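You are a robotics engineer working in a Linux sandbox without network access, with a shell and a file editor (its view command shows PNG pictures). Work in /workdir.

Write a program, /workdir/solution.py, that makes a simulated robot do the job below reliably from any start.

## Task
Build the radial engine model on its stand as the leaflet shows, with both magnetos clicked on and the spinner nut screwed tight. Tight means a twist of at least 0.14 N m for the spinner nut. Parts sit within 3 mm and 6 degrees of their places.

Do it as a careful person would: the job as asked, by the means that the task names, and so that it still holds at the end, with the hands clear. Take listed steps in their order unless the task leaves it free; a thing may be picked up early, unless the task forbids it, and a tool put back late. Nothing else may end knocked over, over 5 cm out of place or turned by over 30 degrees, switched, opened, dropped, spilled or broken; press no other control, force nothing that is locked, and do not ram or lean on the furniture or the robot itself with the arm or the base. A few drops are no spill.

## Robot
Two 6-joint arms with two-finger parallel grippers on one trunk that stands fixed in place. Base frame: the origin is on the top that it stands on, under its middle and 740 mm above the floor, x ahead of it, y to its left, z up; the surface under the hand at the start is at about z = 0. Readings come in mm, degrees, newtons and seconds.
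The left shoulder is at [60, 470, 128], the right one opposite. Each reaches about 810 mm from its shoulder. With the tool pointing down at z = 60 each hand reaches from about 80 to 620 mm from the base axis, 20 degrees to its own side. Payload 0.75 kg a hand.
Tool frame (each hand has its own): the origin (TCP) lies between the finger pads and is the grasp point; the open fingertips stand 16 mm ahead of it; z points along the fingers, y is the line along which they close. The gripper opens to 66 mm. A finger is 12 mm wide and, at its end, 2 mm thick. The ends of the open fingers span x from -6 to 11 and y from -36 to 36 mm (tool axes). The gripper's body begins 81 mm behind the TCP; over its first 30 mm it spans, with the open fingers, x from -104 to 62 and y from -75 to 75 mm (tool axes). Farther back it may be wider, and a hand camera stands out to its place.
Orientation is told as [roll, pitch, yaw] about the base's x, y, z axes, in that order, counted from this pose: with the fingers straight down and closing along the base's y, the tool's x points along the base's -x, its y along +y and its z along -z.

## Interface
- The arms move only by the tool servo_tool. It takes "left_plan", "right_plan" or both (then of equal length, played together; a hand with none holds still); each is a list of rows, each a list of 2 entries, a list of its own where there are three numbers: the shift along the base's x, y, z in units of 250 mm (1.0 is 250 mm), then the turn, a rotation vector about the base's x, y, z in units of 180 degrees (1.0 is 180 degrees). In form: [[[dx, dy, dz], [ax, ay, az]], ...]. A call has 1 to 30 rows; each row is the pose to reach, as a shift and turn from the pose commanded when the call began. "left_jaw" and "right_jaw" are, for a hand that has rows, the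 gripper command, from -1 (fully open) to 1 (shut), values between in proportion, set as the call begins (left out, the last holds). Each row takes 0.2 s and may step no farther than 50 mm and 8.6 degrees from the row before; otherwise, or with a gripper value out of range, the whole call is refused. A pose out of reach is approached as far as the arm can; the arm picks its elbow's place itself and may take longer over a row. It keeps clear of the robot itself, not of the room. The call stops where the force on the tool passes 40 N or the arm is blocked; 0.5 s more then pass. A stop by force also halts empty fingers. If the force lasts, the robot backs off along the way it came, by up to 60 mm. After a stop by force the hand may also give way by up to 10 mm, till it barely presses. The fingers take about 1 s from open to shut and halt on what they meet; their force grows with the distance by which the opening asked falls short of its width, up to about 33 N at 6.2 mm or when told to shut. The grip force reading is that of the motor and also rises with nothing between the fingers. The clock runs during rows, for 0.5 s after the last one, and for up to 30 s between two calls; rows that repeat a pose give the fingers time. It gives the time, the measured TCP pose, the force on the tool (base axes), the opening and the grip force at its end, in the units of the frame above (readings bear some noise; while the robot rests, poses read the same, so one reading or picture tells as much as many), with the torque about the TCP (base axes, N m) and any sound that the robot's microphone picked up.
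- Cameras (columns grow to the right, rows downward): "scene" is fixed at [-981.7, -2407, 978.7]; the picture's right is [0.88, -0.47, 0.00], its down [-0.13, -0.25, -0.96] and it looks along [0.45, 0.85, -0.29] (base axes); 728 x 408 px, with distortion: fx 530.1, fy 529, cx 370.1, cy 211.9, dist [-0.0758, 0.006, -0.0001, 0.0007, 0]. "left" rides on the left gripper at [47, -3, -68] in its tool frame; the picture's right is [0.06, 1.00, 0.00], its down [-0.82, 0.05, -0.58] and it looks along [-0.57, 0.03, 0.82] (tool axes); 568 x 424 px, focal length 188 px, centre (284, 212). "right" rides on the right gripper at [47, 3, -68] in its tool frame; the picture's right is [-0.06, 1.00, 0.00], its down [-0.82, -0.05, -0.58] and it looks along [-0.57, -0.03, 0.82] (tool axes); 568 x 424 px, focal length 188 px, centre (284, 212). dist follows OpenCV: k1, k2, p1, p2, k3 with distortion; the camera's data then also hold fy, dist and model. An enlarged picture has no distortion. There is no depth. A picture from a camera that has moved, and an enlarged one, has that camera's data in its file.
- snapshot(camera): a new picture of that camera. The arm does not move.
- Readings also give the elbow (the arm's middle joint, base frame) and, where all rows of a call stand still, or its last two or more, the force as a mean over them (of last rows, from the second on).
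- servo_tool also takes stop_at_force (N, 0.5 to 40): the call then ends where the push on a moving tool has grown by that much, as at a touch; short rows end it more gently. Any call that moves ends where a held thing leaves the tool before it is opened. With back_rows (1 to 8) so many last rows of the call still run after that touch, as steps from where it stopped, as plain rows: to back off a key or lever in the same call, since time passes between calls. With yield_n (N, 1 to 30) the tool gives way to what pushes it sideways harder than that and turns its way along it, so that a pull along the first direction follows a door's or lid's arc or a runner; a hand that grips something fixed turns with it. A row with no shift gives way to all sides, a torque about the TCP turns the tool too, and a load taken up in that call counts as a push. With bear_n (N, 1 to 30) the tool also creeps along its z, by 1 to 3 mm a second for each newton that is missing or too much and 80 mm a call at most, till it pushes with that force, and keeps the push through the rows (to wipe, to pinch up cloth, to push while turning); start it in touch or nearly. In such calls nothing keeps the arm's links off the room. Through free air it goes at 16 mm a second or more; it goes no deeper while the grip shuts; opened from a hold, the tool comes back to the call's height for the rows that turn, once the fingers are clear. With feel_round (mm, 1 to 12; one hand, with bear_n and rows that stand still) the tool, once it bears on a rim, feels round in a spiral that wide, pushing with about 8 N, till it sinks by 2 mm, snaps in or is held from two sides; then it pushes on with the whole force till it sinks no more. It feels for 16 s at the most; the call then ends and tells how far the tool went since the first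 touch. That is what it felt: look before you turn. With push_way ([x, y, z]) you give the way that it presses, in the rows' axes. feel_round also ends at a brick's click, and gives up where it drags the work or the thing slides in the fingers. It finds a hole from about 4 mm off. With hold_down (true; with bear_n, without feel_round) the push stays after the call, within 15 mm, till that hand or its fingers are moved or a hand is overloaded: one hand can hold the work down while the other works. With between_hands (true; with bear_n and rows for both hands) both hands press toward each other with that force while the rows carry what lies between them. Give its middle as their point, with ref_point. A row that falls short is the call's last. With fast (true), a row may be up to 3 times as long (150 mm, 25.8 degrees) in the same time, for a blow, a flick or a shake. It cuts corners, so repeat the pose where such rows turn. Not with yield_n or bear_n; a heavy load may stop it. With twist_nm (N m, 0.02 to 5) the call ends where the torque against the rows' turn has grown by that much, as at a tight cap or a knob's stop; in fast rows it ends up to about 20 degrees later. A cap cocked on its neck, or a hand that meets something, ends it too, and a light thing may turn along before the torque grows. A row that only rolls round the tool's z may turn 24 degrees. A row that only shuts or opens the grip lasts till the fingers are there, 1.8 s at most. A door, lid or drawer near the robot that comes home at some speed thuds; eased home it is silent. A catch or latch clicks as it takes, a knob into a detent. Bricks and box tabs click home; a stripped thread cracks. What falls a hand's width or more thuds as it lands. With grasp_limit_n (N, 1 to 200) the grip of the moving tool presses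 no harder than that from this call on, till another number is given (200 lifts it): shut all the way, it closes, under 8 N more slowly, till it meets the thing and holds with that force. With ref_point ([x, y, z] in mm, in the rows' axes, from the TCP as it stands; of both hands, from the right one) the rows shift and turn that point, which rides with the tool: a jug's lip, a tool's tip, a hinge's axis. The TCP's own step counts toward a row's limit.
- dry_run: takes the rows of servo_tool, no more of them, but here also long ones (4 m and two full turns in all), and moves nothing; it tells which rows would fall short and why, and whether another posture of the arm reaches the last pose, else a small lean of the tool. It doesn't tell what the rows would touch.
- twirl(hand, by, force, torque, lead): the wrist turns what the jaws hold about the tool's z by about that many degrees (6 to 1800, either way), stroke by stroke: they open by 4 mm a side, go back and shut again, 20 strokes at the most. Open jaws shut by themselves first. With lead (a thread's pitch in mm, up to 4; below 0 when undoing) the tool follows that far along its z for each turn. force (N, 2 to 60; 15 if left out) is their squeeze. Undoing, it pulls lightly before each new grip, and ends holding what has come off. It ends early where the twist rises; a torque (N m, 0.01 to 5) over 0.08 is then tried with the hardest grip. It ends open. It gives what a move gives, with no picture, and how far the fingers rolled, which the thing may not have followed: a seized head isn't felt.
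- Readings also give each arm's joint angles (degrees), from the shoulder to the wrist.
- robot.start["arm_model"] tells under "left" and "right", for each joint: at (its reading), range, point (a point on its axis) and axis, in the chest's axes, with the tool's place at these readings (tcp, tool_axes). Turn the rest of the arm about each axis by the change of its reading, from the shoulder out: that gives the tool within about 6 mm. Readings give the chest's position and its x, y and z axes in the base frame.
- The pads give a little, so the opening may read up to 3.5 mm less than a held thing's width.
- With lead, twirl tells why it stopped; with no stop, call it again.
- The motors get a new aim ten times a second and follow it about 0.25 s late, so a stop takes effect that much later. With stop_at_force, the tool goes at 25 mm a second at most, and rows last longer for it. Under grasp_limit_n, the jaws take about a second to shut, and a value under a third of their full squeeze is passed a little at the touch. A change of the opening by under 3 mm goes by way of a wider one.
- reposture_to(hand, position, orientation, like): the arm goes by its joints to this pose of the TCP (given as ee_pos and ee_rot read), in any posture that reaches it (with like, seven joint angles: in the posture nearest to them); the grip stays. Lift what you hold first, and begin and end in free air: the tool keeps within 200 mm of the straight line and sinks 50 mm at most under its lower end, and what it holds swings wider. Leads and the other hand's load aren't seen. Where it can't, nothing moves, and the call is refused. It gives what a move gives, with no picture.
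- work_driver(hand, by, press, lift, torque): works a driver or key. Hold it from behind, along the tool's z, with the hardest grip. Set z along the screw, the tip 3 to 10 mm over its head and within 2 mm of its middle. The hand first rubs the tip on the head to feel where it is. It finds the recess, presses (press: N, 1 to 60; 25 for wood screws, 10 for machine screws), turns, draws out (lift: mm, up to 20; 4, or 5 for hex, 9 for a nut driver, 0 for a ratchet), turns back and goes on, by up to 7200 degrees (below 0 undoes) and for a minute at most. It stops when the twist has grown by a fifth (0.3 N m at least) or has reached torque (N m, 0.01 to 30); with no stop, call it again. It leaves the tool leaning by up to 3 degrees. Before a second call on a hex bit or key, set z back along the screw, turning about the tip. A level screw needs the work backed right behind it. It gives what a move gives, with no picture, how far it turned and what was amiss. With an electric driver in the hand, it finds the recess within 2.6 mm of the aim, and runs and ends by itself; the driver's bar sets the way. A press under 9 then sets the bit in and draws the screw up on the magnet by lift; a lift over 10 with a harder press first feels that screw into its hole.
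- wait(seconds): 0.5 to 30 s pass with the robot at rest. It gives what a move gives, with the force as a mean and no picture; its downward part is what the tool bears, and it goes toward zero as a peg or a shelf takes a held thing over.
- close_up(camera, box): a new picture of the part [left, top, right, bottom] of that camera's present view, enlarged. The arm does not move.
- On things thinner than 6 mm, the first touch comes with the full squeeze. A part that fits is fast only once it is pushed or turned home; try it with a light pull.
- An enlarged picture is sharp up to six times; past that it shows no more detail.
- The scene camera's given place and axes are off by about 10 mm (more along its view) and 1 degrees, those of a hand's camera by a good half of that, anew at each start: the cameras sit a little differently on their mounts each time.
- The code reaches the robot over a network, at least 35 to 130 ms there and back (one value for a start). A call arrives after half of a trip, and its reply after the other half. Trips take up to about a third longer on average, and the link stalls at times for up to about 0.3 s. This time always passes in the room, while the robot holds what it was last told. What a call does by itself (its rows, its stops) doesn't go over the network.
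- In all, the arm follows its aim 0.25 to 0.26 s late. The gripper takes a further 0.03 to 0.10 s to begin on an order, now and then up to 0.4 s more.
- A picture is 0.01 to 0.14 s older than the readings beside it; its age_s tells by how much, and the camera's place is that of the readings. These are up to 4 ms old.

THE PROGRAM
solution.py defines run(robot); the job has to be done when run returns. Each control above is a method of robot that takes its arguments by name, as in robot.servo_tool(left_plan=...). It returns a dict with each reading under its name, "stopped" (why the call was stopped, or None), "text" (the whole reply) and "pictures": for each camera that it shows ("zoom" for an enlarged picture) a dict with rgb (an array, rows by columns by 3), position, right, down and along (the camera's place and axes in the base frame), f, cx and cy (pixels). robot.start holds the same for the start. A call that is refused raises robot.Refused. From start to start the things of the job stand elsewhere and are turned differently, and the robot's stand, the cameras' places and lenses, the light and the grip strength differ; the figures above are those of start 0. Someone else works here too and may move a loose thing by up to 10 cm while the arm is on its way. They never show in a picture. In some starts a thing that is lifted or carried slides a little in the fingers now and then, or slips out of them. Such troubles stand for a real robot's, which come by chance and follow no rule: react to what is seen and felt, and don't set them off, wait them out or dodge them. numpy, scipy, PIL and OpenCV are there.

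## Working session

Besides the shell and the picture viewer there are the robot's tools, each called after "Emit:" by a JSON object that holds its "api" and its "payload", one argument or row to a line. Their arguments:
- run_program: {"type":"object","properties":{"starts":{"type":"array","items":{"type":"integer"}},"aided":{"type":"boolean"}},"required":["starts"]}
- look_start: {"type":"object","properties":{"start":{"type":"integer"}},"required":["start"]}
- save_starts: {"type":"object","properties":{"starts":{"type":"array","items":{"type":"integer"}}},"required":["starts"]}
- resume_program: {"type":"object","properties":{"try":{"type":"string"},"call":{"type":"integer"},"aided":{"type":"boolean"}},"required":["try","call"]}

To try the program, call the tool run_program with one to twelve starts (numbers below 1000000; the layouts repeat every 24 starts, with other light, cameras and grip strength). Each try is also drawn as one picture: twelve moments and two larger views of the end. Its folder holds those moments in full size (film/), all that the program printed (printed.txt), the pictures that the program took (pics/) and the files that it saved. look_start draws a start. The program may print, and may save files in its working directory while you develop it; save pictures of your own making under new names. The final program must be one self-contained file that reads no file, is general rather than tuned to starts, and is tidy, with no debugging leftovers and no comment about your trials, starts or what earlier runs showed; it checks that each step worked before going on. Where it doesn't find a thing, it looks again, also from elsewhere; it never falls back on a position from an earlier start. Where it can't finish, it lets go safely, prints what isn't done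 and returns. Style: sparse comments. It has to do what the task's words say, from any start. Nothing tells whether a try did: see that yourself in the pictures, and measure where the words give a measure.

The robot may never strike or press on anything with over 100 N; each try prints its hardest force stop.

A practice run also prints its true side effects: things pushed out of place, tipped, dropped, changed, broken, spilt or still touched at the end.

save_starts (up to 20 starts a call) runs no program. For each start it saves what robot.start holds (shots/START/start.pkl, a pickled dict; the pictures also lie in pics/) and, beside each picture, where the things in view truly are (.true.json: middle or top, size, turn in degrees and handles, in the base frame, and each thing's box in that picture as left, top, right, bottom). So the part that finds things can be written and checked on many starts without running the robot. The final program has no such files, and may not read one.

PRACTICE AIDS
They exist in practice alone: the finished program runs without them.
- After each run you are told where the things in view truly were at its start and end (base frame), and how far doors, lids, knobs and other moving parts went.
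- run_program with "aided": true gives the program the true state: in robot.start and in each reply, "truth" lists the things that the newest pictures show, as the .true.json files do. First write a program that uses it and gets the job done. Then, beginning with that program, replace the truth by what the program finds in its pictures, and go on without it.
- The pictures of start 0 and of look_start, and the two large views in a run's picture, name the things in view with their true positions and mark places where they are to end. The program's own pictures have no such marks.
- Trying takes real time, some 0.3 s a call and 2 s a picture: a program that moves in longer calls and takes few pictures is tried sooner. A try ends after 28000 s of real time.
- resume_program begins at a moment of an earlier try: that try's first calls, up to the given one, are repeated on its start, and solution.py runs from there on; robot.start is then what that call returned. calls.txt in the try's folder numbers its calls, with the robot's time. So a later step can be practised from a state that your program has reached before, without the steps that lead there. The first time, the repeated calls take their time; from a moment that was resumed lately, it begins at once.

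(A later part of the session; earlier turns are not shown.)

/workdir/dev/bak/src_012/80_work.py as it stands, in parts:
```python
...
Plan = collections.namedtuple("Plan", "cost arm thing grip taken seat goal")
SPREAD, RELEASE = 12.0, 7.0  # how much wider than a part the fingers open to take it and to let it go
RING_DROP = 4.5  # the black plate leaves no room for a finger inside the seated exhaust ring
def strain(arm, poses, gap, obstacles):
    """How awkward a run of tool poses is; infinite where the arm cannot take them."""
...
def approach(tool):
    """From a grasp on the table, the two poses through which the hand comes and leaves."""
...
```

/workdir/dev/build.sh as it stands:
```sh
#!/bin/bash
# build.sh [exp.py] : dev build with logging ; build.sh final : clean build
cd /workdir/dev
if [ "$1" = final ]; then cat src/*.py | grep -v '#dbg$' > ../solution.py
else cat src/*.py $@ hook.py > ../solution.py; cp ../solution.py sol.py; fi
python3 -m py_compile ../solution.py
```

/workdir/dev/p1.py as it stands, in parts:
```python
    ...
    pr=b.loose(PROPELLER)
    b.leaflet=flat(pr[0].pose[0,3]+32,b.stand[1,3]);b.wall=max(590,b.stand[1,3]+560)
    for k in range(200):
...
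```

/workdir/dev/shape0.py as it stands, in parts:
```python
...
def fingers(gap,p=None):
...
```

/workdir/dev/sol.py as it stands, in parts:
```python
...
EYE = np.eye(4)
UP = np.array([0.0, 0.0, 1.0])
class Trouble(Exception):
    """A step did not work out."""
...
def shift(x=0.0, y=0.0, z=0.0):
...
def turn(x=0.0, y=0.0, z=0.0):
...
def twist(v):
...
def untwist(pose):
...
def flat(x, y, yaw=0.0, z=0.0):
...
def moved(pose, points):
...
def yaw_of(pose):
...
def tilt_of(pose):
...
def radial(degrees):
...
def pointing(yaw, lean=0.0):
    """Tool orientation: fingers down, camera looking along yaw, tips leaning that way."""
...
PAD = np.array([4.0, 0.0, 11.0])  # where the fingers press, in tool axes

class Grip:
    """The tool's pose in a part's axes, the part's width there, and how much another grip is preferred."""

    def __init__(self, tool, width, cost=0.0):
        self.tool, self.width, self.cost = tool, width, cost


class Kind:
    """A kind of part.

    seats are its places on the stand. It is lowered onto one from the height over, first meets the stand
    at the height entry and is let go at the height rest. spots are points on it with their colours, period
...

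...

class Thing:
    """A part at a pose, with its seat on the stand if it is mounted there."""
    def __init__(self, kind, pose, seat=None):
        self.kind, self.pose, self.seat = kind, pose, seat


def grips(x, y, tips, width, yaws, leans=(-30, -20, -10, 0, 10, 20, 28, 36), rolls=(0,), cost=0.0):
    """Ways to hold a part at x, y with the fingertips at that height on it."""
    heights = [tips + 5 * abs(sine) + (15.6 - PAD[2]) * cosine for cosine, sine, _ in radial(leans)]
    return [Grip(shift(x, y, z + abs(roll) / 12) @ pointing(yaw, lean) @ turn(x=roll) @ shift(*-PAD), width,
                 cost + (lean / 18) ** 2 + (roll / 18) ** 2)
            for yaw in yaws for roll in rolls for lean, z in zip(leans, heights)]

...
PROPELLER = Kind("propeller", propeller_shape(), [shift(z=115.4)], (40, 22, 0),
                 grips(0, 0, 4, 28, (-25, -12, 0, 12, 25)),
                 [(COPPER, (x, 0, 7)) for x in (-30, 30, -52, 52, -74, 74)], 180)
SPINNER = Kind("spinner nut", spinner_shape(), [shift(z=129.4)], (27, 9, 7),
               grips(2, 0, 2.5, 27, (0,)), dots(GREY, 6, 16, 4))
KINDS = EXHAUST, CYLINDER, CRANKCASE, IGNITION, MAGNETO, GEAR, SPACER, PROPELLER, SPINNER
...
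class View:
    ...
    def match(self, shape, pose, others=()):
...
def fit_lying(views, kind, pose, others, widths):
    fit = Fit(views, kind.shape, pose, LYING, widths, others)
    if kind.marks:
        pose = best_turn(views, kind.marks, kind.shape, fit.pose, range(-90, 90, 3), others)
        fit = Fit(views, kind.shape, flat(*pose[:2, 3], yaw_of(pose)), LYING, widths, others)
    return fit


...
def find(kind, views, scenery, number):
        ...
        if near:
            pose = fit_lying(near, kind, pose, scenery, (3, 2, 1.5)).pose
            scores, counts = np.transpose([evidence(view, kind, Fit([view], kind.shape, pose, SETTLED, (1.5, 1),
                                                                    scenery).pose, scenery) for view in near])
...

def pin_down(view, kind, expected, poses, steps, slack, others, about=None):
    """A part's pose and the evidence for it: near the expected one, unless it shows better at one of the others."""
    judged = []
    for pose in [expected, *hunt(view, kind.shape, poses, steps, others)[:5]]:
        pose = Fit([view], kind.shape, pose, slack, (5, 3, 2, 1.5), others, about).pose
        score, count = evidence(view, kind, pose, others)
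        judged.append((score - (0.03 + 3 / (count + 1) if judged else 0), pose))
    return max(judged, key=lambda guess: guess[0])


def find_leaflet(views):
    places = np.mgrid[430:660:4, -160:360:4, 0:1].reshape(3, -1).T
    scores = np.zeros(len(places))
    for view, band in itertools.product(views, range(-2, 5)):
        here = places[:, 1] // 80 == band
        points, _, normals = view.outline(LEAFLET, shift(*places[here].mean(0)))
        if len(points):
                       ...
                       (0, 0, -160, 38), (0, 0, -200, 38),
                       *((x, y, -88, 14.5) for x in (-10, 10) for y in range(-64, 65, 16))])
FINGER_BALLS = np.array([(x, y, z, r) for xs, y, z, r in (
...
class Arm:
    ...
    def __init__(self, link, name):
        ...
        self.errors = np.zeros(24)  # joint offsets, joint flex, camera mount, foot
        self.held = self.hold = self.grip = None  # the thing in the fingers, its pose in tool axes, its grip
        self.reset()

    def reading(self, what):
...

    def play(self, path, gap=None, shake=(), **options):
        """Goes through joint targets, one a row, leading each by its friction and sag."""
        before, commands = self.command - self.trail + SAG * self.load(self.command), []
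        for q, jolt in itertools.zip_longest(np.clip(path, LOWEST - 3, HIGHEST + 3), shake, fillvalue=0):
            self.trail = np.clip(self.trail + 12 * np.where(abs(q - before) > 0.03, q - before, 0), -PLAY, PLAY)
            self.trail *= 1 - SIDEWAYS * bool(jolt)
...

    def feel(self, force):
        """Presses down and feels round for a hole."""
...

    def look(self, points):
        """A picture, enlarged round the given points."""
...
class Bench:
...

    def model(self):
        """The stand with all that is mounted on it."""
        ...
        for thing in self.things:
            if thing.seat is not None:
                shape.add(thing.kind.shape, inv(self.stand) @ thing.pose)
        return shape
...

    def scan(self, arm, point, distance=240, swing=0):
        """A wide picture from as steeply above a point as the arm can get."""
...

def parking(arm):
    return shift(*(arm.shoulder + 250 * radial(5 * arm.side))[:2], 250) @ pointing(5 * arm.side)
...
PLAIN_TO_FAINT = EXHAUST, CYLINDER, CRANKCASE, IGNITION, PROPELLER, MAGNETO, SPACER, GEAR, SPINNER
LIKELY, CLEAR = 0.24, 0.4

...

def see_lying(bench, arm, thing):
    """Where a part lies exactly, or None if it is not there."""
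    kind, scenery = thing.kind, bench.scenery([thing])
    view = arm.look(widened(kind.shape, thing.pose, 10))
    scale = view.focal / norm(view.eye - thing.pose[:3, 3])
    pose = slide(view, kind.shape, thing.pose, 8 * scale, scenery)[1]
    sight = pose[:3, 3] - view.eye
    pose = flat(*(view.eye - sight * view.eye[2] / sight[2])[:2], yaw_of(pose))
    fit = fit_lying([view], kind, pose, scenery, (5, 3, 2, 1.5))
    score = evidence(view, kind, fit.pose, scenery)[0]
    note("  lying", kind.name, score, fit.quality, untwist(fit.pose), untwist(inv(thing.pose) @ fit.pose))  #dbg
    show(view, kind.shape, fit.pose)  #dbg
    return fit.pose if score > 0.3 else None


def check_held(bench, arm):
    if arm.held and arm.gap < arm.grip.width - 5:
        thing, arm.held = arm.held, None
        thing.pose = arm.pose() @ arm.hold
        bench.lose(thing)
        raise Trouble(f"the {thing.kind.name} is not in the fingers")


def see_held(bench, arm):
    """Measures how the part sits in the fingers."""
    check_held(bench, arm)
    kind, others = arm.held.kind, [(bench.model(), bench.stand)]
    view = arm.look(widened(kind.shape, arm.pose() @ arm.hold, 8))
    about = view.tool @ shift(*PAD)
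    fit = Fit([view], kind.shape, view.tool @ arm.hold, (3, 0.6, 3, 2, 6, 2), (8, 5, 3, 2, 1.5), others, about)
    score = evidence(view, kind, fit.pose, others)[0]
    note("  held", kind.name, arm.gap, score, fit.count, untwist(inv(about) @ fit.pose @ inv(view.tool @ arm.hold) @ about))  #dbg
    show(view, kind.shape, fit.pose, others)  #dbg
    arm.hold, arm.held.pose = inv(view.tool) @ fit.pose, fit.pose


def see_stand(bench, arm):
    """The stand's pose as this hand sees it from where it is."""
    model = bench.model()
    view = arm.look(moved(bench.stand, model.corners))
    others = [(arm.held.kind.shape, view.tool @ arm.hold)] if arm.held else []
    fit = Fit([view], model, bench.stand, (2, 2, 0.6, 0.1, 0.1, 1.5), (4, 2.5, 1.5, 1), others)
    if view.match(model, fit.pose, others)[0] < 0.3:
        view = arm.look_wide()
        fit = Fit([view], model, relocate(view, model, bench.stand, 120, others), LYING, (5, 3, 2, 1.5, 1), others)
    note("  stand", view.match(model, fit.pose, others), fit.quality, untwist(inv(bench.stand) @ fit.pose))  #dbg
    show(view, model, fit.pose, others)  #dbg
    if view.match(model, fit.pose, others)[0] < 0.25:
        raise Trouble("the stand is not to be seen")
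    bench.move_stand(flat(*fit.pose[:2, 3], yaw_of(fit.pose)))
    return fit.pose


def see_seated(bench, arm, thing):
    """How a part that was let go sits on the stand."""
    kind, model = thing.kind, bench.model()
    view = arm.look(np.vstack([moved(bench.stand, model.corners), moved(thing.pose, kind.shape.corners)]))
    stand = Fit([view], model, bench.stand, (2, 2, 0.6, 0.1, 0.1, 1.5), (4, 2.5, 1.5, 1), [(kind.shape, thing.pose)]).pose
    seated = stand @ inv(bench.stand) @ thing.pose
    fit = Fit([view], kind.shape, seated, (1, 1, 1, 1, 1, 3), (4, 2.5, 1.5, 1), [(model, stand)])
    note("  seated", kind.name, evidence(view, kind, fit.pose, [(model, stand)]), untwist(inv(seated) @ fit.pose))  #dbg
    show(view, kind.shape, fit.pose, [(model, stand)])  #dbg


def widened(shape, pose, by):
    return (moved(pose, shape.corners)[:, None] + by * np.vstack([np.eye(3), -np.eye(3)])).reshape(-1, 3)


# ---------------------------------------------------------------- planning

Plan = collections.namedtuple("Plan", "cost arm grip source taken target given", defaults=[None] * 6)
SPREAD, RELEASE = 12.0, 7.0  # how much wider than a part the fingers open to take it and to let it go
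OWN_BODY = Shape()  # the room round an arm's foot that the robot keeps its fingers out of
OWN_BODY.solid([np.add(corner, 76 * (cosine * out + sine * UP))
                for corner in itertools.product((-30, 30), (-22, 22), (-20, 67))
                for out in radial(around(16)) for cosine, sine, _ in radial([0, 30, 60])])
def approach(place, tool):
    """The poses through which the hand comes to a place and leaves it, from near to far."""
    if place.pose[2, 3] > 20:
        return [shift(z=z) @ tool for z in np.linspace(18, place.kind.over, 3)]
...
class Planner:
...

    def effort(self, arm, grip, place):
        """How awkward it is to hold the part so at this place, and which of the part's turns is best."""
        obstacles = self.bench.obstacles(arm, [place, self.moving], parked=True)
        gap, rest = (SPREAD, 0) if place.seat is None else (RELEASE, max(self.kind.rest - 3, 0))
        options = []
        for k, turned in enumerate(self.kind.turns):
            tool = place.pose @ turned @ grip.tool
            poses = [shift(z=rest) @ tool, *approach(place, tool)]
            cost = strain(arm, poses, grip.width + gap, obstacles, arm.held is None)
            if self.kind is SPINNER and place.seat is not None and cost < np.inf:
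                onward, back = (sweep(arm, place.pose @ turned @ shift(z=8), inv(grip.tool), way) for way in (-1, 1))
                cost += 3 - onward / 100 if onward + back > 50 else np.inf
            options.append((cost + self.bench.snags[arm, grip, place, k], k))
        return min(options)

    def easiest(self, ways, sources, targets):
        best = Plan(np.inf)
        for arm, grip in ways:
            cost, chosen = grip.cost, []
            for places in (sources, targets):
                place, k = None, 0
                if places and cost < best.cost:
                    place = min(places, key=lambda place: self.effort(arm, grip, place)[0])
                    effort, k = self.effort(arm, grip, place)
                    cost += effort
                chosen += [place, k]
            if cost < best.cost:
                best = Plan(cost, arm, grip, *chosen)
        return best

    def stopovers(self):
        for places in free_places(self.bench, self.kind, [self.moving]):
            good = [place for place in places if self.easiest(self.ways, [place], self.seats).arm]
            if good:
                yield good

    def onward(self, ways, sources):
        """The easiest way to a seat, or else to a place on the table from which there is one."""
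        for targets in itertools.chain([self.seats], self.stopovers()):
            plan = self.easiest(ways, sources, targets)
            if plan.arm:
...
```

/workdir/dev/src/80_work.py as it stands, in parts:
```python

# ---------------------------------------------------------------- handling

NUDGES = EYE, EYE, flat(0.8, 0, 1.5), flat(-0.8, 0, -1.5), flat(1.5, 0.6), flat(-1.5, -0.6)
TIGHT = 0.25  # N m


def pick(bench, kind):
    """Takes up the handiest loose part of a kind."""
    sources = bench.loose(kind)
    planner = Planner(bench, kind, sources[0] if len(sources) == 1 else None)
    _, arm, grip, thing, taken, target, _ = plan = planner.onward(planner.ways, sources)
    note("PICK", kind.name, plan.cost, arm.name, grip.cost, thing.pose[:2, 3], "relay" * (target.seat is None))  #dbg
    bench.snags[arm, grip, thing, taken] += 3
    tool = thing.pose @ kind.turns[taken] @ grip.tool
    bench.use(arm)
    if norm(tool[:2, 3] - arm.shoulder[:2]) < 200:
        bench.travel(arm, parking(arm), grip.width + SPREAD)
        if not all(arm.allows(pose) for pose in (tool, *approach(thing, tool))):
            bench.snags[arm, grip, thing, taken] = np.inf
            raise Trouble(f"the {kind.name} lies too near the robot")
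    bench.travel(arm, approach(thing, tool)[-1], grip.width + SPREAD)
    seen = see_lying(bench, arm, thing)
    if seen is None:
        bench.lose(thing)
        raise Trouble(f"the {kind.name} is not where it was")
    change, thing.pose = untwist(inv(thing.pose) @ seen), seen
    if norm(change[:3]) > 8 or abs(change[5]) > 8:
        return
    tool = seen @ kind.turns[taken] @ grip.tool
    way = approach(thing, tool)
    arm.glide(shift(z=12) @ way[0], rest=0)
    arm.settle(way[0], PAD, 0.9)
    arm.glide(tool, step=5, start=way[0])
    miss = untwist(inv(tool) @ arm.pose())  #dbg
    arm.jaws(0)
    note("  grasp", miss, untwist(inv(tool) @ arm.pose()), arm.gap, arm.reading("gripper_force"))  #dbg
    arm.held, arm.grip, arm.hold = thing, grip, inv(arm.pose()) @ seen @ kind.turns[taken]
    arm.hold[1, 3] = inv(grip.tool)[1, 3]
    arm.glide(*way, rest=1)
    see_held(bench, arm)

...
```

```bash
cd /workdir/dev; cat > ed.py <<'E'
def sub(f,a,b):
    import glob
    f=glob.glob('/workdir/dev/src/'+f+'*')[0]
    s=open(f).read(); assert s.count(a)==1,(f,a,s.count(a)); open(f,'w').write(s.replace(a,b))
def between(f,a,b,new):
    import glob
    f=glob.glob('/workdir/dev/src/'+f+'*')[0]
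    s=open(f).read(); i=s.index(a); j=s.index(b,i) if b else len(s); open(f,'w').write(s[:i]+new+s[j:])
E
python3 - <<'E'
from ed import *
between('35','def pin_down','def find_leaflet','''def pin_down(view, kind, expected, poses, steps, slack, others, about=None):
    """The evidence for a part, and its pose: near the expected one, unless it shows far better near another."""
    def judge(pose):
        pose = Fit([view], kind.shape, pose, slack, (5, 3, 2, 1.5), others, about).pose
        return *evidence(view, kind, pose, others), pose

    bar, _, pose = judge(expected)
    best = bar, pose
    for score, count, pose in map(judge, hunt(view, kind.shape, poses, steps, others)[:5] if bar < 0.55 else ()):
        worth = 0.9 * score - 3 / (count + 1) - 0.003 * norm(untwist(inv(expected) @ pose))
        if worth > bar:
            bar, best = worth, (score, pose)
    return best


''')
sub('35','''        fit = Fit(views, kind.shape, flat(*pose[:2, 3], yaw_of(pose)), LYING, widths, others)
    return fit
''','''        fit = Fit(views, kind.shape, pose, LYING, widths, others)
    return fit.pose
''')
sub('35','''        pose = best_turn(views, kind.marks, kind.shape, fit.pose, range(-90, 90, 3), others)
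''','''        turned = best_turn(views, kind.marks, kind.shape, fit.pose, range(-90, 90, 3), others)
        pose = shift(z=pose[2, 3] - turned[2, 3]) @ turned
''')
sub('35',"(3, 2, 1.5)).pose\n            scores","(3, 2, 1.5))\n            scores")

between('27','class Grip','class Kind','''class Grip:
    """The tool's pose in a part's axes, the part's width there, and how much another grip is preferred.

    spread is how much wider than the part the fingers open to take it.
    """

    def __init__(self, tool, width, cost=0.0, spread=12.0):
        self.tool, self.width, self.cost, self.spread = tool, width, cost, spread


''')
sub('27','''                 cost + (lean / 18) ** 2 + (roll / 18) ** 2)
            for yaw in yaws for roll in rolls for lean, z in zip(leans, heights)]''','''                 cost + (lean / 18) ** 2 + abs(roll) / 3 + (12 - spread) / 2, spread)
            for yaw in yaws for roll in rolls for lean, z in zip(leans, heights) for spread in (12, 7)]''')
sub('27',"grips(0, 0, 4, 28, (-25, -12, 0, 12, 25)),","grips(0, 0, 4, 28, (-27, -14, 0, 14, 27), rolls=(-12, -6, 0, 6, 12)),")
sub('27',"grips(2, 0, 2.5, 27, (0,))","grips(0, 0, 3.5, 27, (0,))")
sub('40',"*((x, y, -88, 14.5) for x in (-10, 10) for y in range(-64, 65, 16))])","*((x, y, -88, 14.5) for x in (-10, 10) for y in range(-64, 65, 16)),\n                       *((x, y, -93, 14) for x in (-30, 30) for y in range(-40, 41, 16))])")
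sub('40',"def play(self, path, gap=None, shake=(), **options):\n        \"\"\"Goes through joint targets, one a row, leading each by its friction and sag.\"\"\"",
 "def play(self, path, gap=None, shake=(), lead=12, **options):\n        \"\"\"Goes through joint targets, one a row; lead is how fast it makes up for friction when a joint reverses.\"\"\"")
sub('40',"self.trail + 12 * np.where","self.trail + lead * np.where")
between('40','    def feel(','    def look(','')

between('70','def see_lying','def see_stand','''def see_lying(bench, arm, thing):
    """Where a part lies exactly, or None if it is not there."""
    kind, scenery = thing.kind, bench.scenery([thing])
    view = arm.look(widened(kind.shape, thing.pose, 10))
    yaws = range(-21, 22, 3) if kind.period and not kind.marks else (0,)
    poses = hunt(view, kind.shape, [thing.pose @ turn(z=yaw) for yaw in yaws], lattice(12, 0.6), scenery)
    poses = [fit_lying([view], kind, pose, scenery, (5, 3, 2, 1.5)) for pose in poses[:3]]
    scores = [evidence(view, kind, pose, scenery)[0] for pose in poses]
    if poses: note("  lying", kind.name, max(scores), untwist(inv(thing.pose) @ poses[np.argmax(scores)]))  #dbg
    if poses: show(view, kind.shape, poses[np.argmax(scores)])  #dbg
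    return poses[np.argmax(scores)] if max(scores, default=0) > SEEN else None


def check_held(bench, arm):
    if arm.held and arm.gap < 0.5 * arm.grip.width:
        thing, arm.held = arm.held, None
        thing.pose = arm.pose() @ arm.hold
        bench.lose(thing)
        raise Trouble(f"the {thing.kind.name} is not in the fingers")


def see_held(bench, arm):
    """Measures how the part sits in the fingers."""
    check_held(bench, arm)
    kind, others = arm.held.kind, [(bench.model(), bench.stand)]
    view = arm.look(widened(kind.shape, arm.pose() @ arm.hold, 8))
    about, expected = view.tool @ shift(*PAD), view.tool @ arm.hold
    tilts = [(0, pitch) for pitch in range(-30, 31, 3)] + list(itertools.product((-16, -8, 8, 16), range(-12, 13, 6)))
    poses = [about @ turn(*tilt) @ inv(about) @ expected for tilt in tilts]
    poses += [expected @ turn(z=yaw) for yaw in range(-12, 13, 3) if yaw and kind.period]
    score, pose = pin_down(view, kind, expected, poses, lattice(7, 0.5) @ about[:3, [0, 2, 1]].T, HELD, others, about)
    note("  held", kind.name, arm.gap, score, untwist(inv(about) @ pose @ inv(expected) @ about))  #dbg
    show(view, kind.shape, pose, others)  #dbg
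    if score > LIKELY:
        arm.hold = inv(view.tool) @ pose


''')
between('70','def see_stand','def widened','''def see_stand(bench, arm):
    """The stand's pose as this hand sees it from where it is."""
    model = bench.model()
    view = arm.look(moved(bench.stand, model.corners))
    others = [(arm.held.kind.shape, view.tool @ arm.hold)] if arm.held else []
    fit = Fit([view], model, bench.stand, STANDING, (4, 2.5, 1.5, 1), others)
    if view.match(model, fit.pose, others)[0] < SEEN:
        view = arm.look_wide()
        for pose in hunt(view, model, [shift(*to) @ bench.stand for to in lattice(100, 40)], lattice(20, 2), others)[:1]:
            fit = Fit([view], model, pose, LYING, (5, 3, 2, 1.5, 1), others)
    note("  stand", view.match(model, fit.pose, others), fit.quality, untwist(inv(bench.stand) @ fit.pose))  #dbg
    show(view, model, fit.pose, others)  #dbg
    if view.match(model, fit.pose, others)[0] < LIKELY:
        raise Trouble("the stand is not to be seen")
    bench.move_stand(flat(*fit.pose[:2, 3], yaw_of(fit.pose)))
    return fit.pose


def see_seated(bench, arm, thing):
    """Where a part that was let go sits on the stand, or None if it shows from nowhere."""
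    kind, model = thing.kind, bench.model([thing])
    for swing in (None, 60, -60):
        if swing:
            bench.hover(arm, thing.pose[:3, 3], 215, swing)
        view = arm.look(np.vstack([moved(bench.stand, model.corners), moved(thing.pose, kind.shape.corners)]))
        stand = Fit([view], model, bench.stand, STANDING, (4, 2.5, 1.5, 1), [(kind.shape, thing.pose)]).pose
        expected = stand @ inv(bench.stand) @ thing.pose
        poses = [expected @ shift(z=z) for z in range(0, kind.entry + 1, 3)]
        poses += [expected @ twist([0, 0, abs(angle) / 3, *angle * axis])
                  for angle in (-12, -6, 6, 12) for axis in np.eye(3) if kind.period]
        score, pose = pin_down(view, kind, expected, poses, lattice(3, 0.75), SEATED, [(model, stand)])
        note("  seated", kind.name, score, untwist(inv(expected) @ pose))  #dbg
        show(view, kind.shape, pose, [(model, stand)])  #dbg
        if score > SEEN:
            return bench.stand @ inv(stand) @ pose
    return None


''')
sub('70','LIKELY, CLEAR = 0.24, 0.4','LIKELY, SEEN, CLEAR = 0.24, 0.3, 0.4  # degrees of evidence\nHELD, STANDING, SEATED = (3, 0.6, 3, 2, 6, 2), (2, 2, 0.6, 0.1, 0.1, 1.5), (1, 1, 1, 1, 1, 3)')
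sub('60','''    def model(self):''','''    def model(self, but=()):''')
sub('60','''            if thing.seat is not None:
                shape.add''','''            if thing.seat is not None and thing not in but:
                shape.add''')
between('60','    def scan(','def parking','''    def hover(self, arm, point, distance, swing):
        """Goes to look at a point of the table from as steeply above as the arm can get."""
        tries = itertools.product((0, 10, -10, 20, -20, 30, -30, 40, -40), (0, 30, -30, 60, -60, 90, -90))
        pose = self.first_clear(arm, (shift(*point[:2]) @ pointing(arm.heading(point) + swing + yaw, lean)
                                      @ shift(z=-distance)
                                      for lean, yaw in sorted(tries, key=lambda t: abs(t[0]) + abs(t[1]) / 4)))
        if pose is not None:
            self.travel(arm, pose, None if arm.held else WIDEST)
        return pose is not None

    def scan(self, arm, point, distance, swing):
        return [arm.look_wide()] if self.hover(arm, point, distance, swing) else []


''')

sub('75','SPREAD, RELEASE = 12.0, 7.0  # how much wider than a part the fingers open to take it and to let it go','RELEASE = 7.0  # how much wider than a part the fingers open at the least to let it go')
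between('75','    def effort(',None,'''    def effort(self, arm, grip, place):
        """How awkward it is to hold the part so at this place, and which of the part's turns is best."""
        obstacles = self.bench.obstacles(arm, [place, self.moving], parked=True)
        spread, rest = (grip.spread, 0) if place.seat is None else (RELEASE, max(self.kind.rest - 3, 0))
        options = []
        for k, turned in enumerate(self.kind.turns):
            tool = place.pose @ turned @ grip.tool
            poses = [shift(z=rest) @ tool, *approach(place, tool)]
            cost = strain(arm, poses, grip.width + spread, obstacles, grip in self.kind.grips)
            if self.kind is SPINNER and place.seat is not None and cost < np.inf:
                stroke = sweep(arm, place.pose @ turned @ shift(z=8), inv(grip.tool), -1)
                cost += 6 - stroke / 50 if stroke >= (120 if grip in self.kind.grips else 90) else np.inf
            options.append((cost + self.bench.snags[arm, grip, place, k], k))
        return min(options)

    def easiest(self, ways, sources, targets):
        best = Plan(np.inf)
        for arm, grip in ways:
            cost, chosen = grip.cost, []
            for places in (sources, targets):
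                place, k = None, 0
                if places and cost < best.cost:
                    place = min(places, key=lambda place: self.effort(arm, grip, place)[0])
                    effort, k = self.effort(arm, grip, place)
                    cost += effort
                chosen += [place, k]
            if cost < best.cost:
                best = Plan(cost, arm, grip, *chosen)
        return best

    def stopovers(self):
        """Places on the table from which there is a way to a seat, each with the part's handiest turns."""
        for places in free_places(self.bench, self.kind, [self.moving]):
            costs = [self.easiest(self.ways, [place], self.seats).cost for place in places]
            for most in (min(costs) + 2, 100) if min(costs) < np.inf else ():
                yield [place for place, cost in zip(places, costs) if cost < most]

    def onward(self, ways, sources, direct=True):
        """The easiest way to the most awkward seat that is to be had, or else to a stopover."""
        plans = [self.easiest(ways, sources, [seat]) for seat in self.seats if direct]
        plans.sort(key=lambda plan: -plan.cost if plan.cost < 5 else plan.cost)
        for plan in itertools.chain(plans, (self.easiest(ways, sources, places) for places in self.stopovers())):
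            if plan.arm:
                return plan
        raise Trouble(f"no way was found to mount the {self.kind.name}")
''')

open('src/80_work.py','w').write('''

# ---------------------------------------------------------------- handling

NUDGES = EYE, EYE, flat(0.8, 0, 1.5), flat(-0.8, 0, -1.5), flat(0.5, 1), flat(-0.5, -1)
PITCH = 1.25  # of the spinner nut's thread
TIGHT, TIGHT_ENOUGH = 0.24, 0.17  # N m: the twist aimed at, and the least that will do where the fingers slip


def pick(bench, kind):
    """Takes up the handiest loose part of a kind; one that sits badly on the stand comes first."""
    sources = [thing for thing in bench.loose(kind) if thing.raised][:1] or bench.loose(kind)
    planner = Planner(bench, kind, sources[0] if len(sources) == 1 else None)
    _, arm, grip, thing, taken, target, _ = plan = planner.onward(planner.ways, sources)
    note("PICK", kind.name, plan.cost, arm.name, grip.cost, thing.pose[:2, 3], "relay" * (target.seat is None))  #dbg
    bench.snags[arm, grip, thing, taken] += 3
    tool = thing.pose @ kind.turns[taken] @ grip.tool
    bench.use(arm)
    if norm(tool[:2, 3] - arm.shoulder[:2]) < 200:
        bench.travel(arm, parking(arm), grip.width + grip.spread)
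        if not all(arm.allows(pose) for pose in (tool, *approach(thing, tool))):
            bench.snags[arm, grip, thing, taken] = np.inf
            raise Trouble(f"the {kind.name} lies too near the robot")
    bench.travel(arm, approach(thing, tool)[-1], grip.width + grip.spread)
    seen = see_lying(bench, arm, thing)
    if seen is None:
        bench.lose(thing)
        raise Trouble(f"the {kind.name} is not where it was")
    change, thing.pose = untwist(inv(thing.pose) @ seen), seen
    if norm(change[:3]) > 8 or abs(change[5]) > 8:
        bench.snags[arm, grip, thing, taken] -= 3
        return
    tool = seen @ kind.turns[taken] @ grip.tool
    way = approach(thing, tool)
    arm.glide(shift(z=12) @ way[0], rest=0)
    arm.settle(way[0], PAD, 0.075 * grip.spread)
    arm.glide(tool, step=5, start=way[0])
    miss = untwist(inv(tool) @ arm.pose())  #dbg
    if arm.pose()[2, 3] - tool[2, 3] > 5:
        arm.glide(*way)
        raise Trouble(f"the fingers did not get round the {kind.name}")
    arm.jaws(0)
    note("  grasp", miss, untwist(inv(tool) @ arm.pose()), arm.gap, arm.reading("gripper_force"))  #dbg
    arm.held, arm.grip, arm.hold = thing, grip, inv(arm.pose()) @ seen @ kind.turns[taken]
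    arm.hold[1, 3] = inv(grip.tool)[1, 3]
    arm.glide(*way, rest=1)
    see_held(bench, arm)


def height_over(arm, goal):
    kind = arm.held.kind
    return (moved(inv(goal) @ arm.pose() @ arm.hold, kind.key) - kind.key)[2]


def lower(arm, goal, start, end, step, **options):
    """Moves the held part from one height over its goal to another; gives the height it has got to."""
    start, end = (goal @ shift(z=z) @ inv(arm.hold) for z in (start, end))
    arm.glide(end, step=step, start=start, **options)
    note("  lower", (inv(goal) @ end @ arm.hold)[2, 3], untwist(inv(goal) @ arm.pose() @ arm.hold), arm.reading("force"), arm.gap)  #dbg
    return height_over(arm, goal)


def let_go(bench, arm, pose):
    """Opens the fingers as wide as there is room, and leaves the part at that pose."""
    thing, obstacles = arm.held, bench.obstacles(arm, [arm.held])
    gaps = arm.grip.width + np.array([22, 16, 11, RELEASE])
    rooms = np.array([clearance(arm.balls(arm.joints(), hand_balls(gap)), obstacles, 3) for gap in gaps])
    thing.pose, arm.held = pose, None
    arm.jaws(gaps[np.argmax(rooms > rooms[-1] - 0.3)])
    way = approach(thing, arm.pose())
    arm.glide(shift(z=8) @ arm.pose(), step=4, rest=0)
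    arm.glide(*way, step=15)
    arm.anchor(0.5)


def set_down(bench, arm, goal):
    place = Thing(arm.held.kind, goal)
    bench.travel(arm, approach(place, goal @ inv(arm.hold))[-1])
    see_held(bench, arm)
    arm.glide(approach(place, goal @ inv(arm.hold))[0], rest=0)
    lower(arm, goal, 18, -2, 3)
    let_go(bench, arm, goal)


def press_home(bench, arm, goal):
    """Presses ever harder on a magneto until it is heard to snap on."""
    depth = -3
    while "snap" not in bench.link.heard and depth > -26 and height_over(arm, goal) < 4:
        lower(arm, goal, depth, depth - 4, 3)
        depth -= 4
    if depth < -3:
        lower(arm, goal, depth, -3, 5, lead=0)
    return "snap" in bench.link.heard


def insert(bench, arm, goal):
    """Lowers the held part onto its seat; tells whether it got there."""
    kind = arm.held.kind
    height = aim = kind.entry + 5
    bottom = kind.rest - 3
    arm.settle(goal @ shift(z=aim) @ inv(arm.hold), moved(arm.hold, kind.key), 0.35)
    bench.link.heard = ""
    while aim > bottom and height < aim + 6:
        start, aim = aim, aim - 15 if aim > bottom + 20 else bottom
        height = lower(arm, goal, start, aim, 2.5 if start > kind.entry else 4)
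    if kind is MAGNETO:
        return press_home(bench, arm, goal)
    for _ in range(3):
        see_held(bench, arm)
        off = untwist(inv(goal) @ arm.pose() @ arm.hold)
        note("  down", kind.name, height_over(arm, goal), off)  #dbg
        if height_over(arm, goal) > kind.rest + 2.5:
            return False
        if not kind.period or (abs(off[5]) < 2 and norm(off[3:5]) < 5):
            return kind is not SPINNER or start_thread(arm, goal)
        lower(arm, goal, kind.rest + 2, bottom, 2)
    return False


def spin(arm, axis, hold, angle, start, end):
    """Turns the hand about the shaft, anticlockwise, while it goes from one height to another."""
    steps = np.linspace((0, start), (angle, end), int(abs(angle) / 6.5) + 2)[1:]
    if not arm.play([arm.joints_for(axis @ flat(0, 0, *step) @ inv(hold)) for step in steps]):
        raise Trouble("the hand was stopped while it turned the spinner nut")
    note("  turn", angle, end, untwist(inv(axis @ turn(z=angle)) @ arm.pose() @ hold), arm.reading("wrist_torque"), arm.gap, arm.joints()[5] - arm.command[5])  #dbg
    return axis @ turn(z=angle)


def start_thread(arm, goal):
    """Gives the spinner nut its first stroke, and tells by a light pull whether the thread has taken it."""
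    angle = sweep(arm, goal @ shift(z=SPINNER.rest), arm.hold, -1)
    height = SPINNER.rest - PITCH * angle / 360
    axis = spin(arm, goal, arm.hold, -angle, SPINNER.rest - 3, height - 2)
    before = height_over(arm, axis)
    if lower(arm, axis, height - 2, height + 6, 2) < before + 3.5:
        lower(arm, axis, height + 6, height, 3, lead=0)
        return True
    lower(arm, axis, height + 6, 20, 4)
    spin(arm, axis, arm.hold, angle, 20, 20)
    return False


def mount(bench, arm, place, turned):
    """Puts the held part on its seat. It stays in the hand if the stand has been moved."""
    thing, kind, seat = arm.held, place.kind, place.seat @ turned
    over = place.pose @ turned @ shift(z=kind.over) @ inv(arm.hold)
    if kind.entry < 15:
        rise, back = max(150 - seat[2, 3] - kind.over, 0), -radial(arm.heading(over[:3, 3]))
        lookout = bench.first_clear(arm, (shift(*(far * back + rise * UP)) @ over for far in (0, 30, 60, 90) if rise))
        bench.travel(arm, over if lookout is None else lookout)
        if norm((see_stand(bench, arm) @ seat - place.pose)[:2, 3]) > 5:
            return
    bench.travel(arm, over)
    for nudge in NUDGES:
        arm.glide(bench.stand @ seat @ shift(z=kind.entry + 18) @ inv(arm.hold), step=7)
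        see_held(bench, arm)
        goal = see_stand(bench, arm) @ seat
        if norm((goal - place.pose)[:2, 3]) > 8:
            return
        if insert(bench, arm, goal @ nudge):
            break
    else:
        arm.balked = True
        arm.glide(bench.stand @ seat @ shift(z=kind.over) @ inv(arm.hold), step=7)
        raise Trouble(f"the {kind.name} does not go onto its seat")
    let_go(bench, arm, bench.stand @ seat @ shift(z=6 * (kind is SPINNER)))
    if kind not in (MAGNETO, SPINNER):
        check_seated(bench, arm, thing)
    thing.seat = place.seat


def check_seated(bench, arm, thing):
    seen = see_seated(bench, arm, thing)
    if seen is None:
        bench.lose(thing)
        raise Trouble(f"the {thing.kind.name} is not on the stand")
    off = inv(thing.pose) @ seen
    if norm(off[:2, 3]) > 2.6 or off[2, 3] > 3 or tilt_of(off) > 5 or (thing.kind.period and abs(yaw_of(off)) > 4):
        thing.pose = seen
        raise Trouble(f"the {thing.kind.name} does not sit right")


def deliver(bench, arm):
    """Mounts the held part, or lays it where it can be taken better."""
    kind, direct, arm.balked = arm.held.kind, not arm.balked, False
    plan = Planner(bench, kind, arm.held).onward([(arm, Grip(inv(arm.hold), arm.grip.width))], [], direct)
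    note("DELIVER", plan.cost, plan.target.pose[:3, 3])  #dbg
    if plan.target.seat is None:
        set_down(bench, arm, plan.target.pose @ kind.turns[plan.given])
    else:
        mount(bench, arm, plan.target, kind.turns[plan.given])


def add_part(bench, kind):
    """Gets one more part of a kind onto the stand, from whatever state the last attempt has left."""
    free, last = len(bench.free_seats(kind)), Trouble(f"the {kind.name} could not be mounted")
    for _ in range(24):
        checkpoint(bench)  #dbg
        try:
            holder = next((arm for arm in bench.arms if arm.held), None)
            if holder:
                check_held(bench, holder)
                deliver(bench, holder)
            else:
                search(bench, kind)
                if not bench.loose(kind):
                    last = Trouble(f"no {kind.name} was found")
                    break
                pick(bench, kind)
        except Trouble as trouble:
            note("TROUBLE", trouble)  #dbg
            last = trouble
        if len(bench.free_seats(kind)) < free:
            return
    raise last


def screw(arm, axis, grip, height):
    """Turns the spinner nut down from that height, stroke by stroke, until it is tight."""
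    hold, idle, twists = inv(grip.tool), [], [0, 0, 0]
    for _ in range(6):
        axis = spin(arm, axis, hold, -10, height, height)
        idle.append(arm.reading("wrist_torque")[2])
    turned = 0
    while turned < 360 * (SPINNER.rest + 3) / PITCH:
        arm.anchor(0.5)
        axis = spin(arm, axis, hold, sweep(arm, axis @ shift(z=height), hold, 1), height, height)
        arm.jaws(0)
        room = max(sweep(arm, axis @ shift(z=height), hold, -1), 5)
        while room:
            if arm.gap < 0.7 * grip.width:
                raise Trouble("the fingers have slipped off the spinner nut")
            angle = min(room, 100 if height > 2.5 else 15)
            start, height = height, max(height - PITCH * angle / 360, 0)
            axis = spin(arm, axis, hold, -angle, start, height)
            room, turned = room - angle, turned + angle
            twists.append(arm.reading("wrist_torque")[2] - np.mean(idle))
            if np.mean(twists[-2:]) > TIGHT or np.mean(twists[-4:]) > TIGHT_ENOUGH:
                note("TIGHT", np.array(idle), np.array(twists[-10:]), turned)  #dbg
                return
        arm.jaws(grip.width + 16)
    raise Trouble("the spinner nut does not come tight")


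def tighten(bench):
    checkpoint(bench)  #dbg
    nut = next(thing for thing in bench.things if thing.kind is SPINNER)
    planner = Planner(bench, SPINNER, nut)
    _, arm, grip, _, _, _, given = planner.easiest(planner.ways, [], [Thing(SPINNER, bench.stand @ nut.seat, nut.seat)])
    if not arm:
        raise Trouble("the spinner nut is out of reach")
    seat = nut.seat @ SPINNER.turns[given]
    bench.travel(bench.use(arm), bench.stand @ seat @ shift(z=40) @ grip.tool, grip.width + 16)
    axis = see_stand(bench, arm) @ seat
    height = nut_height(bench, arm, nut)
    ready = axis @ shift(z=height + 12) @ grip.tool
    arm.glide(ready, rest=0)
    arm.settle(ready, PAD, 0.5)
    arm.glide(shift(z=-12) @ ready, step=4, start=ready)
    try:
        screw(arm, axis, grip, height)
    finally:
        arm.held, arm.grip = nut, grip
        let_go(bench, arm, bench.stand @ nut.seat)
    if nut_height(bench, arm, nut) > 2.8:
        raise Trouble("the spinner nut is not screwed home")


def nut_height(bench, arm, nut):
    seen = see_seated(bench, arm, nut)
    if seen is None:
        raise Trouble("the spinner nut is not to be seen")
    return np.clip(seen[2, 3] - nut.seat[2, 3], 0, SPINNER.rest)


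def prepare(bench):
    calibrate(bench)
    survey(bench)


def persist(step, bench):
    for tries_left in (3, 2, 1, 0):
        try:
            return step(bench)
        except Trouble as trouble:
            note("TROUBLE", trouble)  #dbg
            if not tries_left:
                raise


def withdraw(bench):
    """Lays down whatever a hand still holds, and takes the hands clear."""
    for arm in bench.arms:
        check_held(bench, arm)
        if arm.held:
            kind, way = arm.held.kind, (arm, Grip(inv(arm.hold), arm.grip.width))
            plan = Planner(bench, kind, arm.held).easiest([way], [], sum(free_places(bench, kind, [arm.held]), []))
            if plan.target is None:
                raise Trouble(f"there is no place to lay the {kind.name} down")
            set_down(bench, arm, plan.target.pose @ kind.turns[plan.given])
        bench.park(arm)


def run(robot):
    bench = Bench(robot)
    try:
        persist(prepare, bench)
        for kind in KINDS:
            while bench.free_seats(kind):
                add_part(bench, kind)
        persist(tighten, bench)
    except Trouble as trouble:
        missing = [f"mounting the {kind.name}" for kind in KINDS if bench.stand is None or bench.free_seats(kind)]
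        print(f"Stopped: {trouble}. Not done: {', '.join([*missing, 'tightening the spinner nut'])}.")
    try:
        persist(withdraw, bench)
    except Trouble as trouble:
        print(f"The hands are not clear: {trouble}.")
''')
sub('27','''        self.kind, self.pose, self.seat = kind, pose, seat
''','''        self.kind, self.pose, self.seat = kind, pose, seat

    @property
    def raised(self):
        return self.pose[2, 3] > 18
''')
sub('75','if place.pose[2, 3] > 20:','if place.raised:')
sub('40','''its grip
        self.reset()''','''its grip
        self.balked = False  # whether that thing would not go on as it is held
        self.reset()''')
E
sed -i 's/b.leaflet=flat(pr\[0\].pose\[0,3\]+32,/b.leaflet=flat(533,/' p1.py; ./build.sh; (python3 p1.py 0 'range(0,12)' > /tmp/p1a.txt &  python3 p1.py 0 'range(12,24)' > /tmp/p1b.txt; wait); cat /tmp/p1a.txt /tmp/p1b.txt
```

```text
0 [325. 164.] 8/3s ring l5; spac r0>
1 [322.  81.] 5/2s ring r5; cyli l9>
2 [351.  71.] 5/2s ring r5
3 [330. 130.] 6/3s ring l5; cyli l8>; spac r6
4 [342.  28.] 5/2s ring r5
5 [314. 117.] 7/2s ring r5; cyli l8> l11>
6 [280.  30.] 4/2s ring r5
7 [352.  90.] 11/2s ring r5; cyli l5; spac r5; prop FAIL
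8 [327. 184.] 7/3s ring l5; spac r0>
9 [333.  96.] 6/3s ring r5
10 [333.  63.] 5/2s ring r5
11 [331.  67.] 4/2s ring r5
12 [318.  25.] 5/2s ring r5
13 [336.  92.] 5/2s ring r5; cyli l3>; ring r5
14 [332.  28.] 5/2s ring r5; cyli l5
15 [343.  41.] 7/2s ring r5; cyli r5 l17>
16 [325.  40.] 4/2s ring r5
17 [344. 123.] 5/3s ring l5; spac r6
18 [330.  80.] 5/2s ring r5
19 [162. 102.] 6/2s ring r5; cyli l3> l11>
20 [330.  80.] 4/2s ring r5
21 [320.  72.] 4/2s ring r5
22 [222.  60.] 4/2s ring r5
23 [330.  80.] 6/2s ring r5; cyli l14>
```

```bash
cd /workdir/dev; python3 - <<'E'
from ed import *
sub('27',"grips(0, 0, 4, 28, (-27, -14, 0, 14, 27), rolls=(-12, -6, 0, 6, 12)),","grips(0, 0, 4, 28, (-27, -14, 0, 14, 27), rolls=(-6, 0, 6))\n                 + [grip for x in (-24, 24, -55, 55) for grip in grips(x, 0, 2, 12.5 + abs(x) / 5.5, (0,), cost=abs(x) / 3)],")
E
./build.sh; (python3 p1.py 0 '[7]' > /tmp/p1a.txt; python3 p1.py 80 'range(0,12)' >> /tmp/p1a.txt &  python3 p1.py 80 'range(12,24)' > /tmp/p1b.txt; wait); cat /tmp/p1a.txt /tmp/p1b.txt
```

```text
7 [352.  90.] 5/2s ring r5; cyli l5; spac r5; prop r14
0 [259. 119.] 6/3s ring l5
1 [253.  40.] 6/2s ring r5; cyli l18>
2 [364. 150.] 7/2s ring l6; ring r1>; spac r1>
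3 [375. 196.] 7/3s ring l5; cyli l8>; spac r0>
4 [283.  82.] 4/2s ring r5; cyli l7
5 [350.  46.] 6/2s ring r5; cyli l8> l11>
6 [280.  30.] 4/2s ring r5
7 [273. 104.] 5/2s ring r5; cyli l6>
8 [247. 187.] 7/3s ring l5; spac r0>
9 [275.  41.] 5/3s ring r5
10 [285.  -1.] 6/2s ring r5; cyli l6
11 [266. 114.] 5/2s ring r5
12 [318.  25.] 4/2s ring r5
13 [373.  21.] 38/3s ring r5; cyli FAIL; prop l20
14 [252.  23.] 4/2s ring r5
15 [303. -28.] 13/2s ring r5; cyli l5 l2> l17>
16 [245.  45.] 5/2s ring r5; cyli l8>
17 [274. 161.] 6/3s ring l5; spac r6
18 [264. 126.] 5/2s ring r5; ring r5
19 [124. 173.] 7/2s ring r5; cyli l2> l11>; spac r5
20 [282.  16.] 5/2s ring r5; cyli l5
21 [320.  72.] 4/2s ring r5
22 [293.  24.] 5/2s ring r5; cyli r13>
23 [297.   7.] 5/2s ring r5; cyli l5 l13>
```

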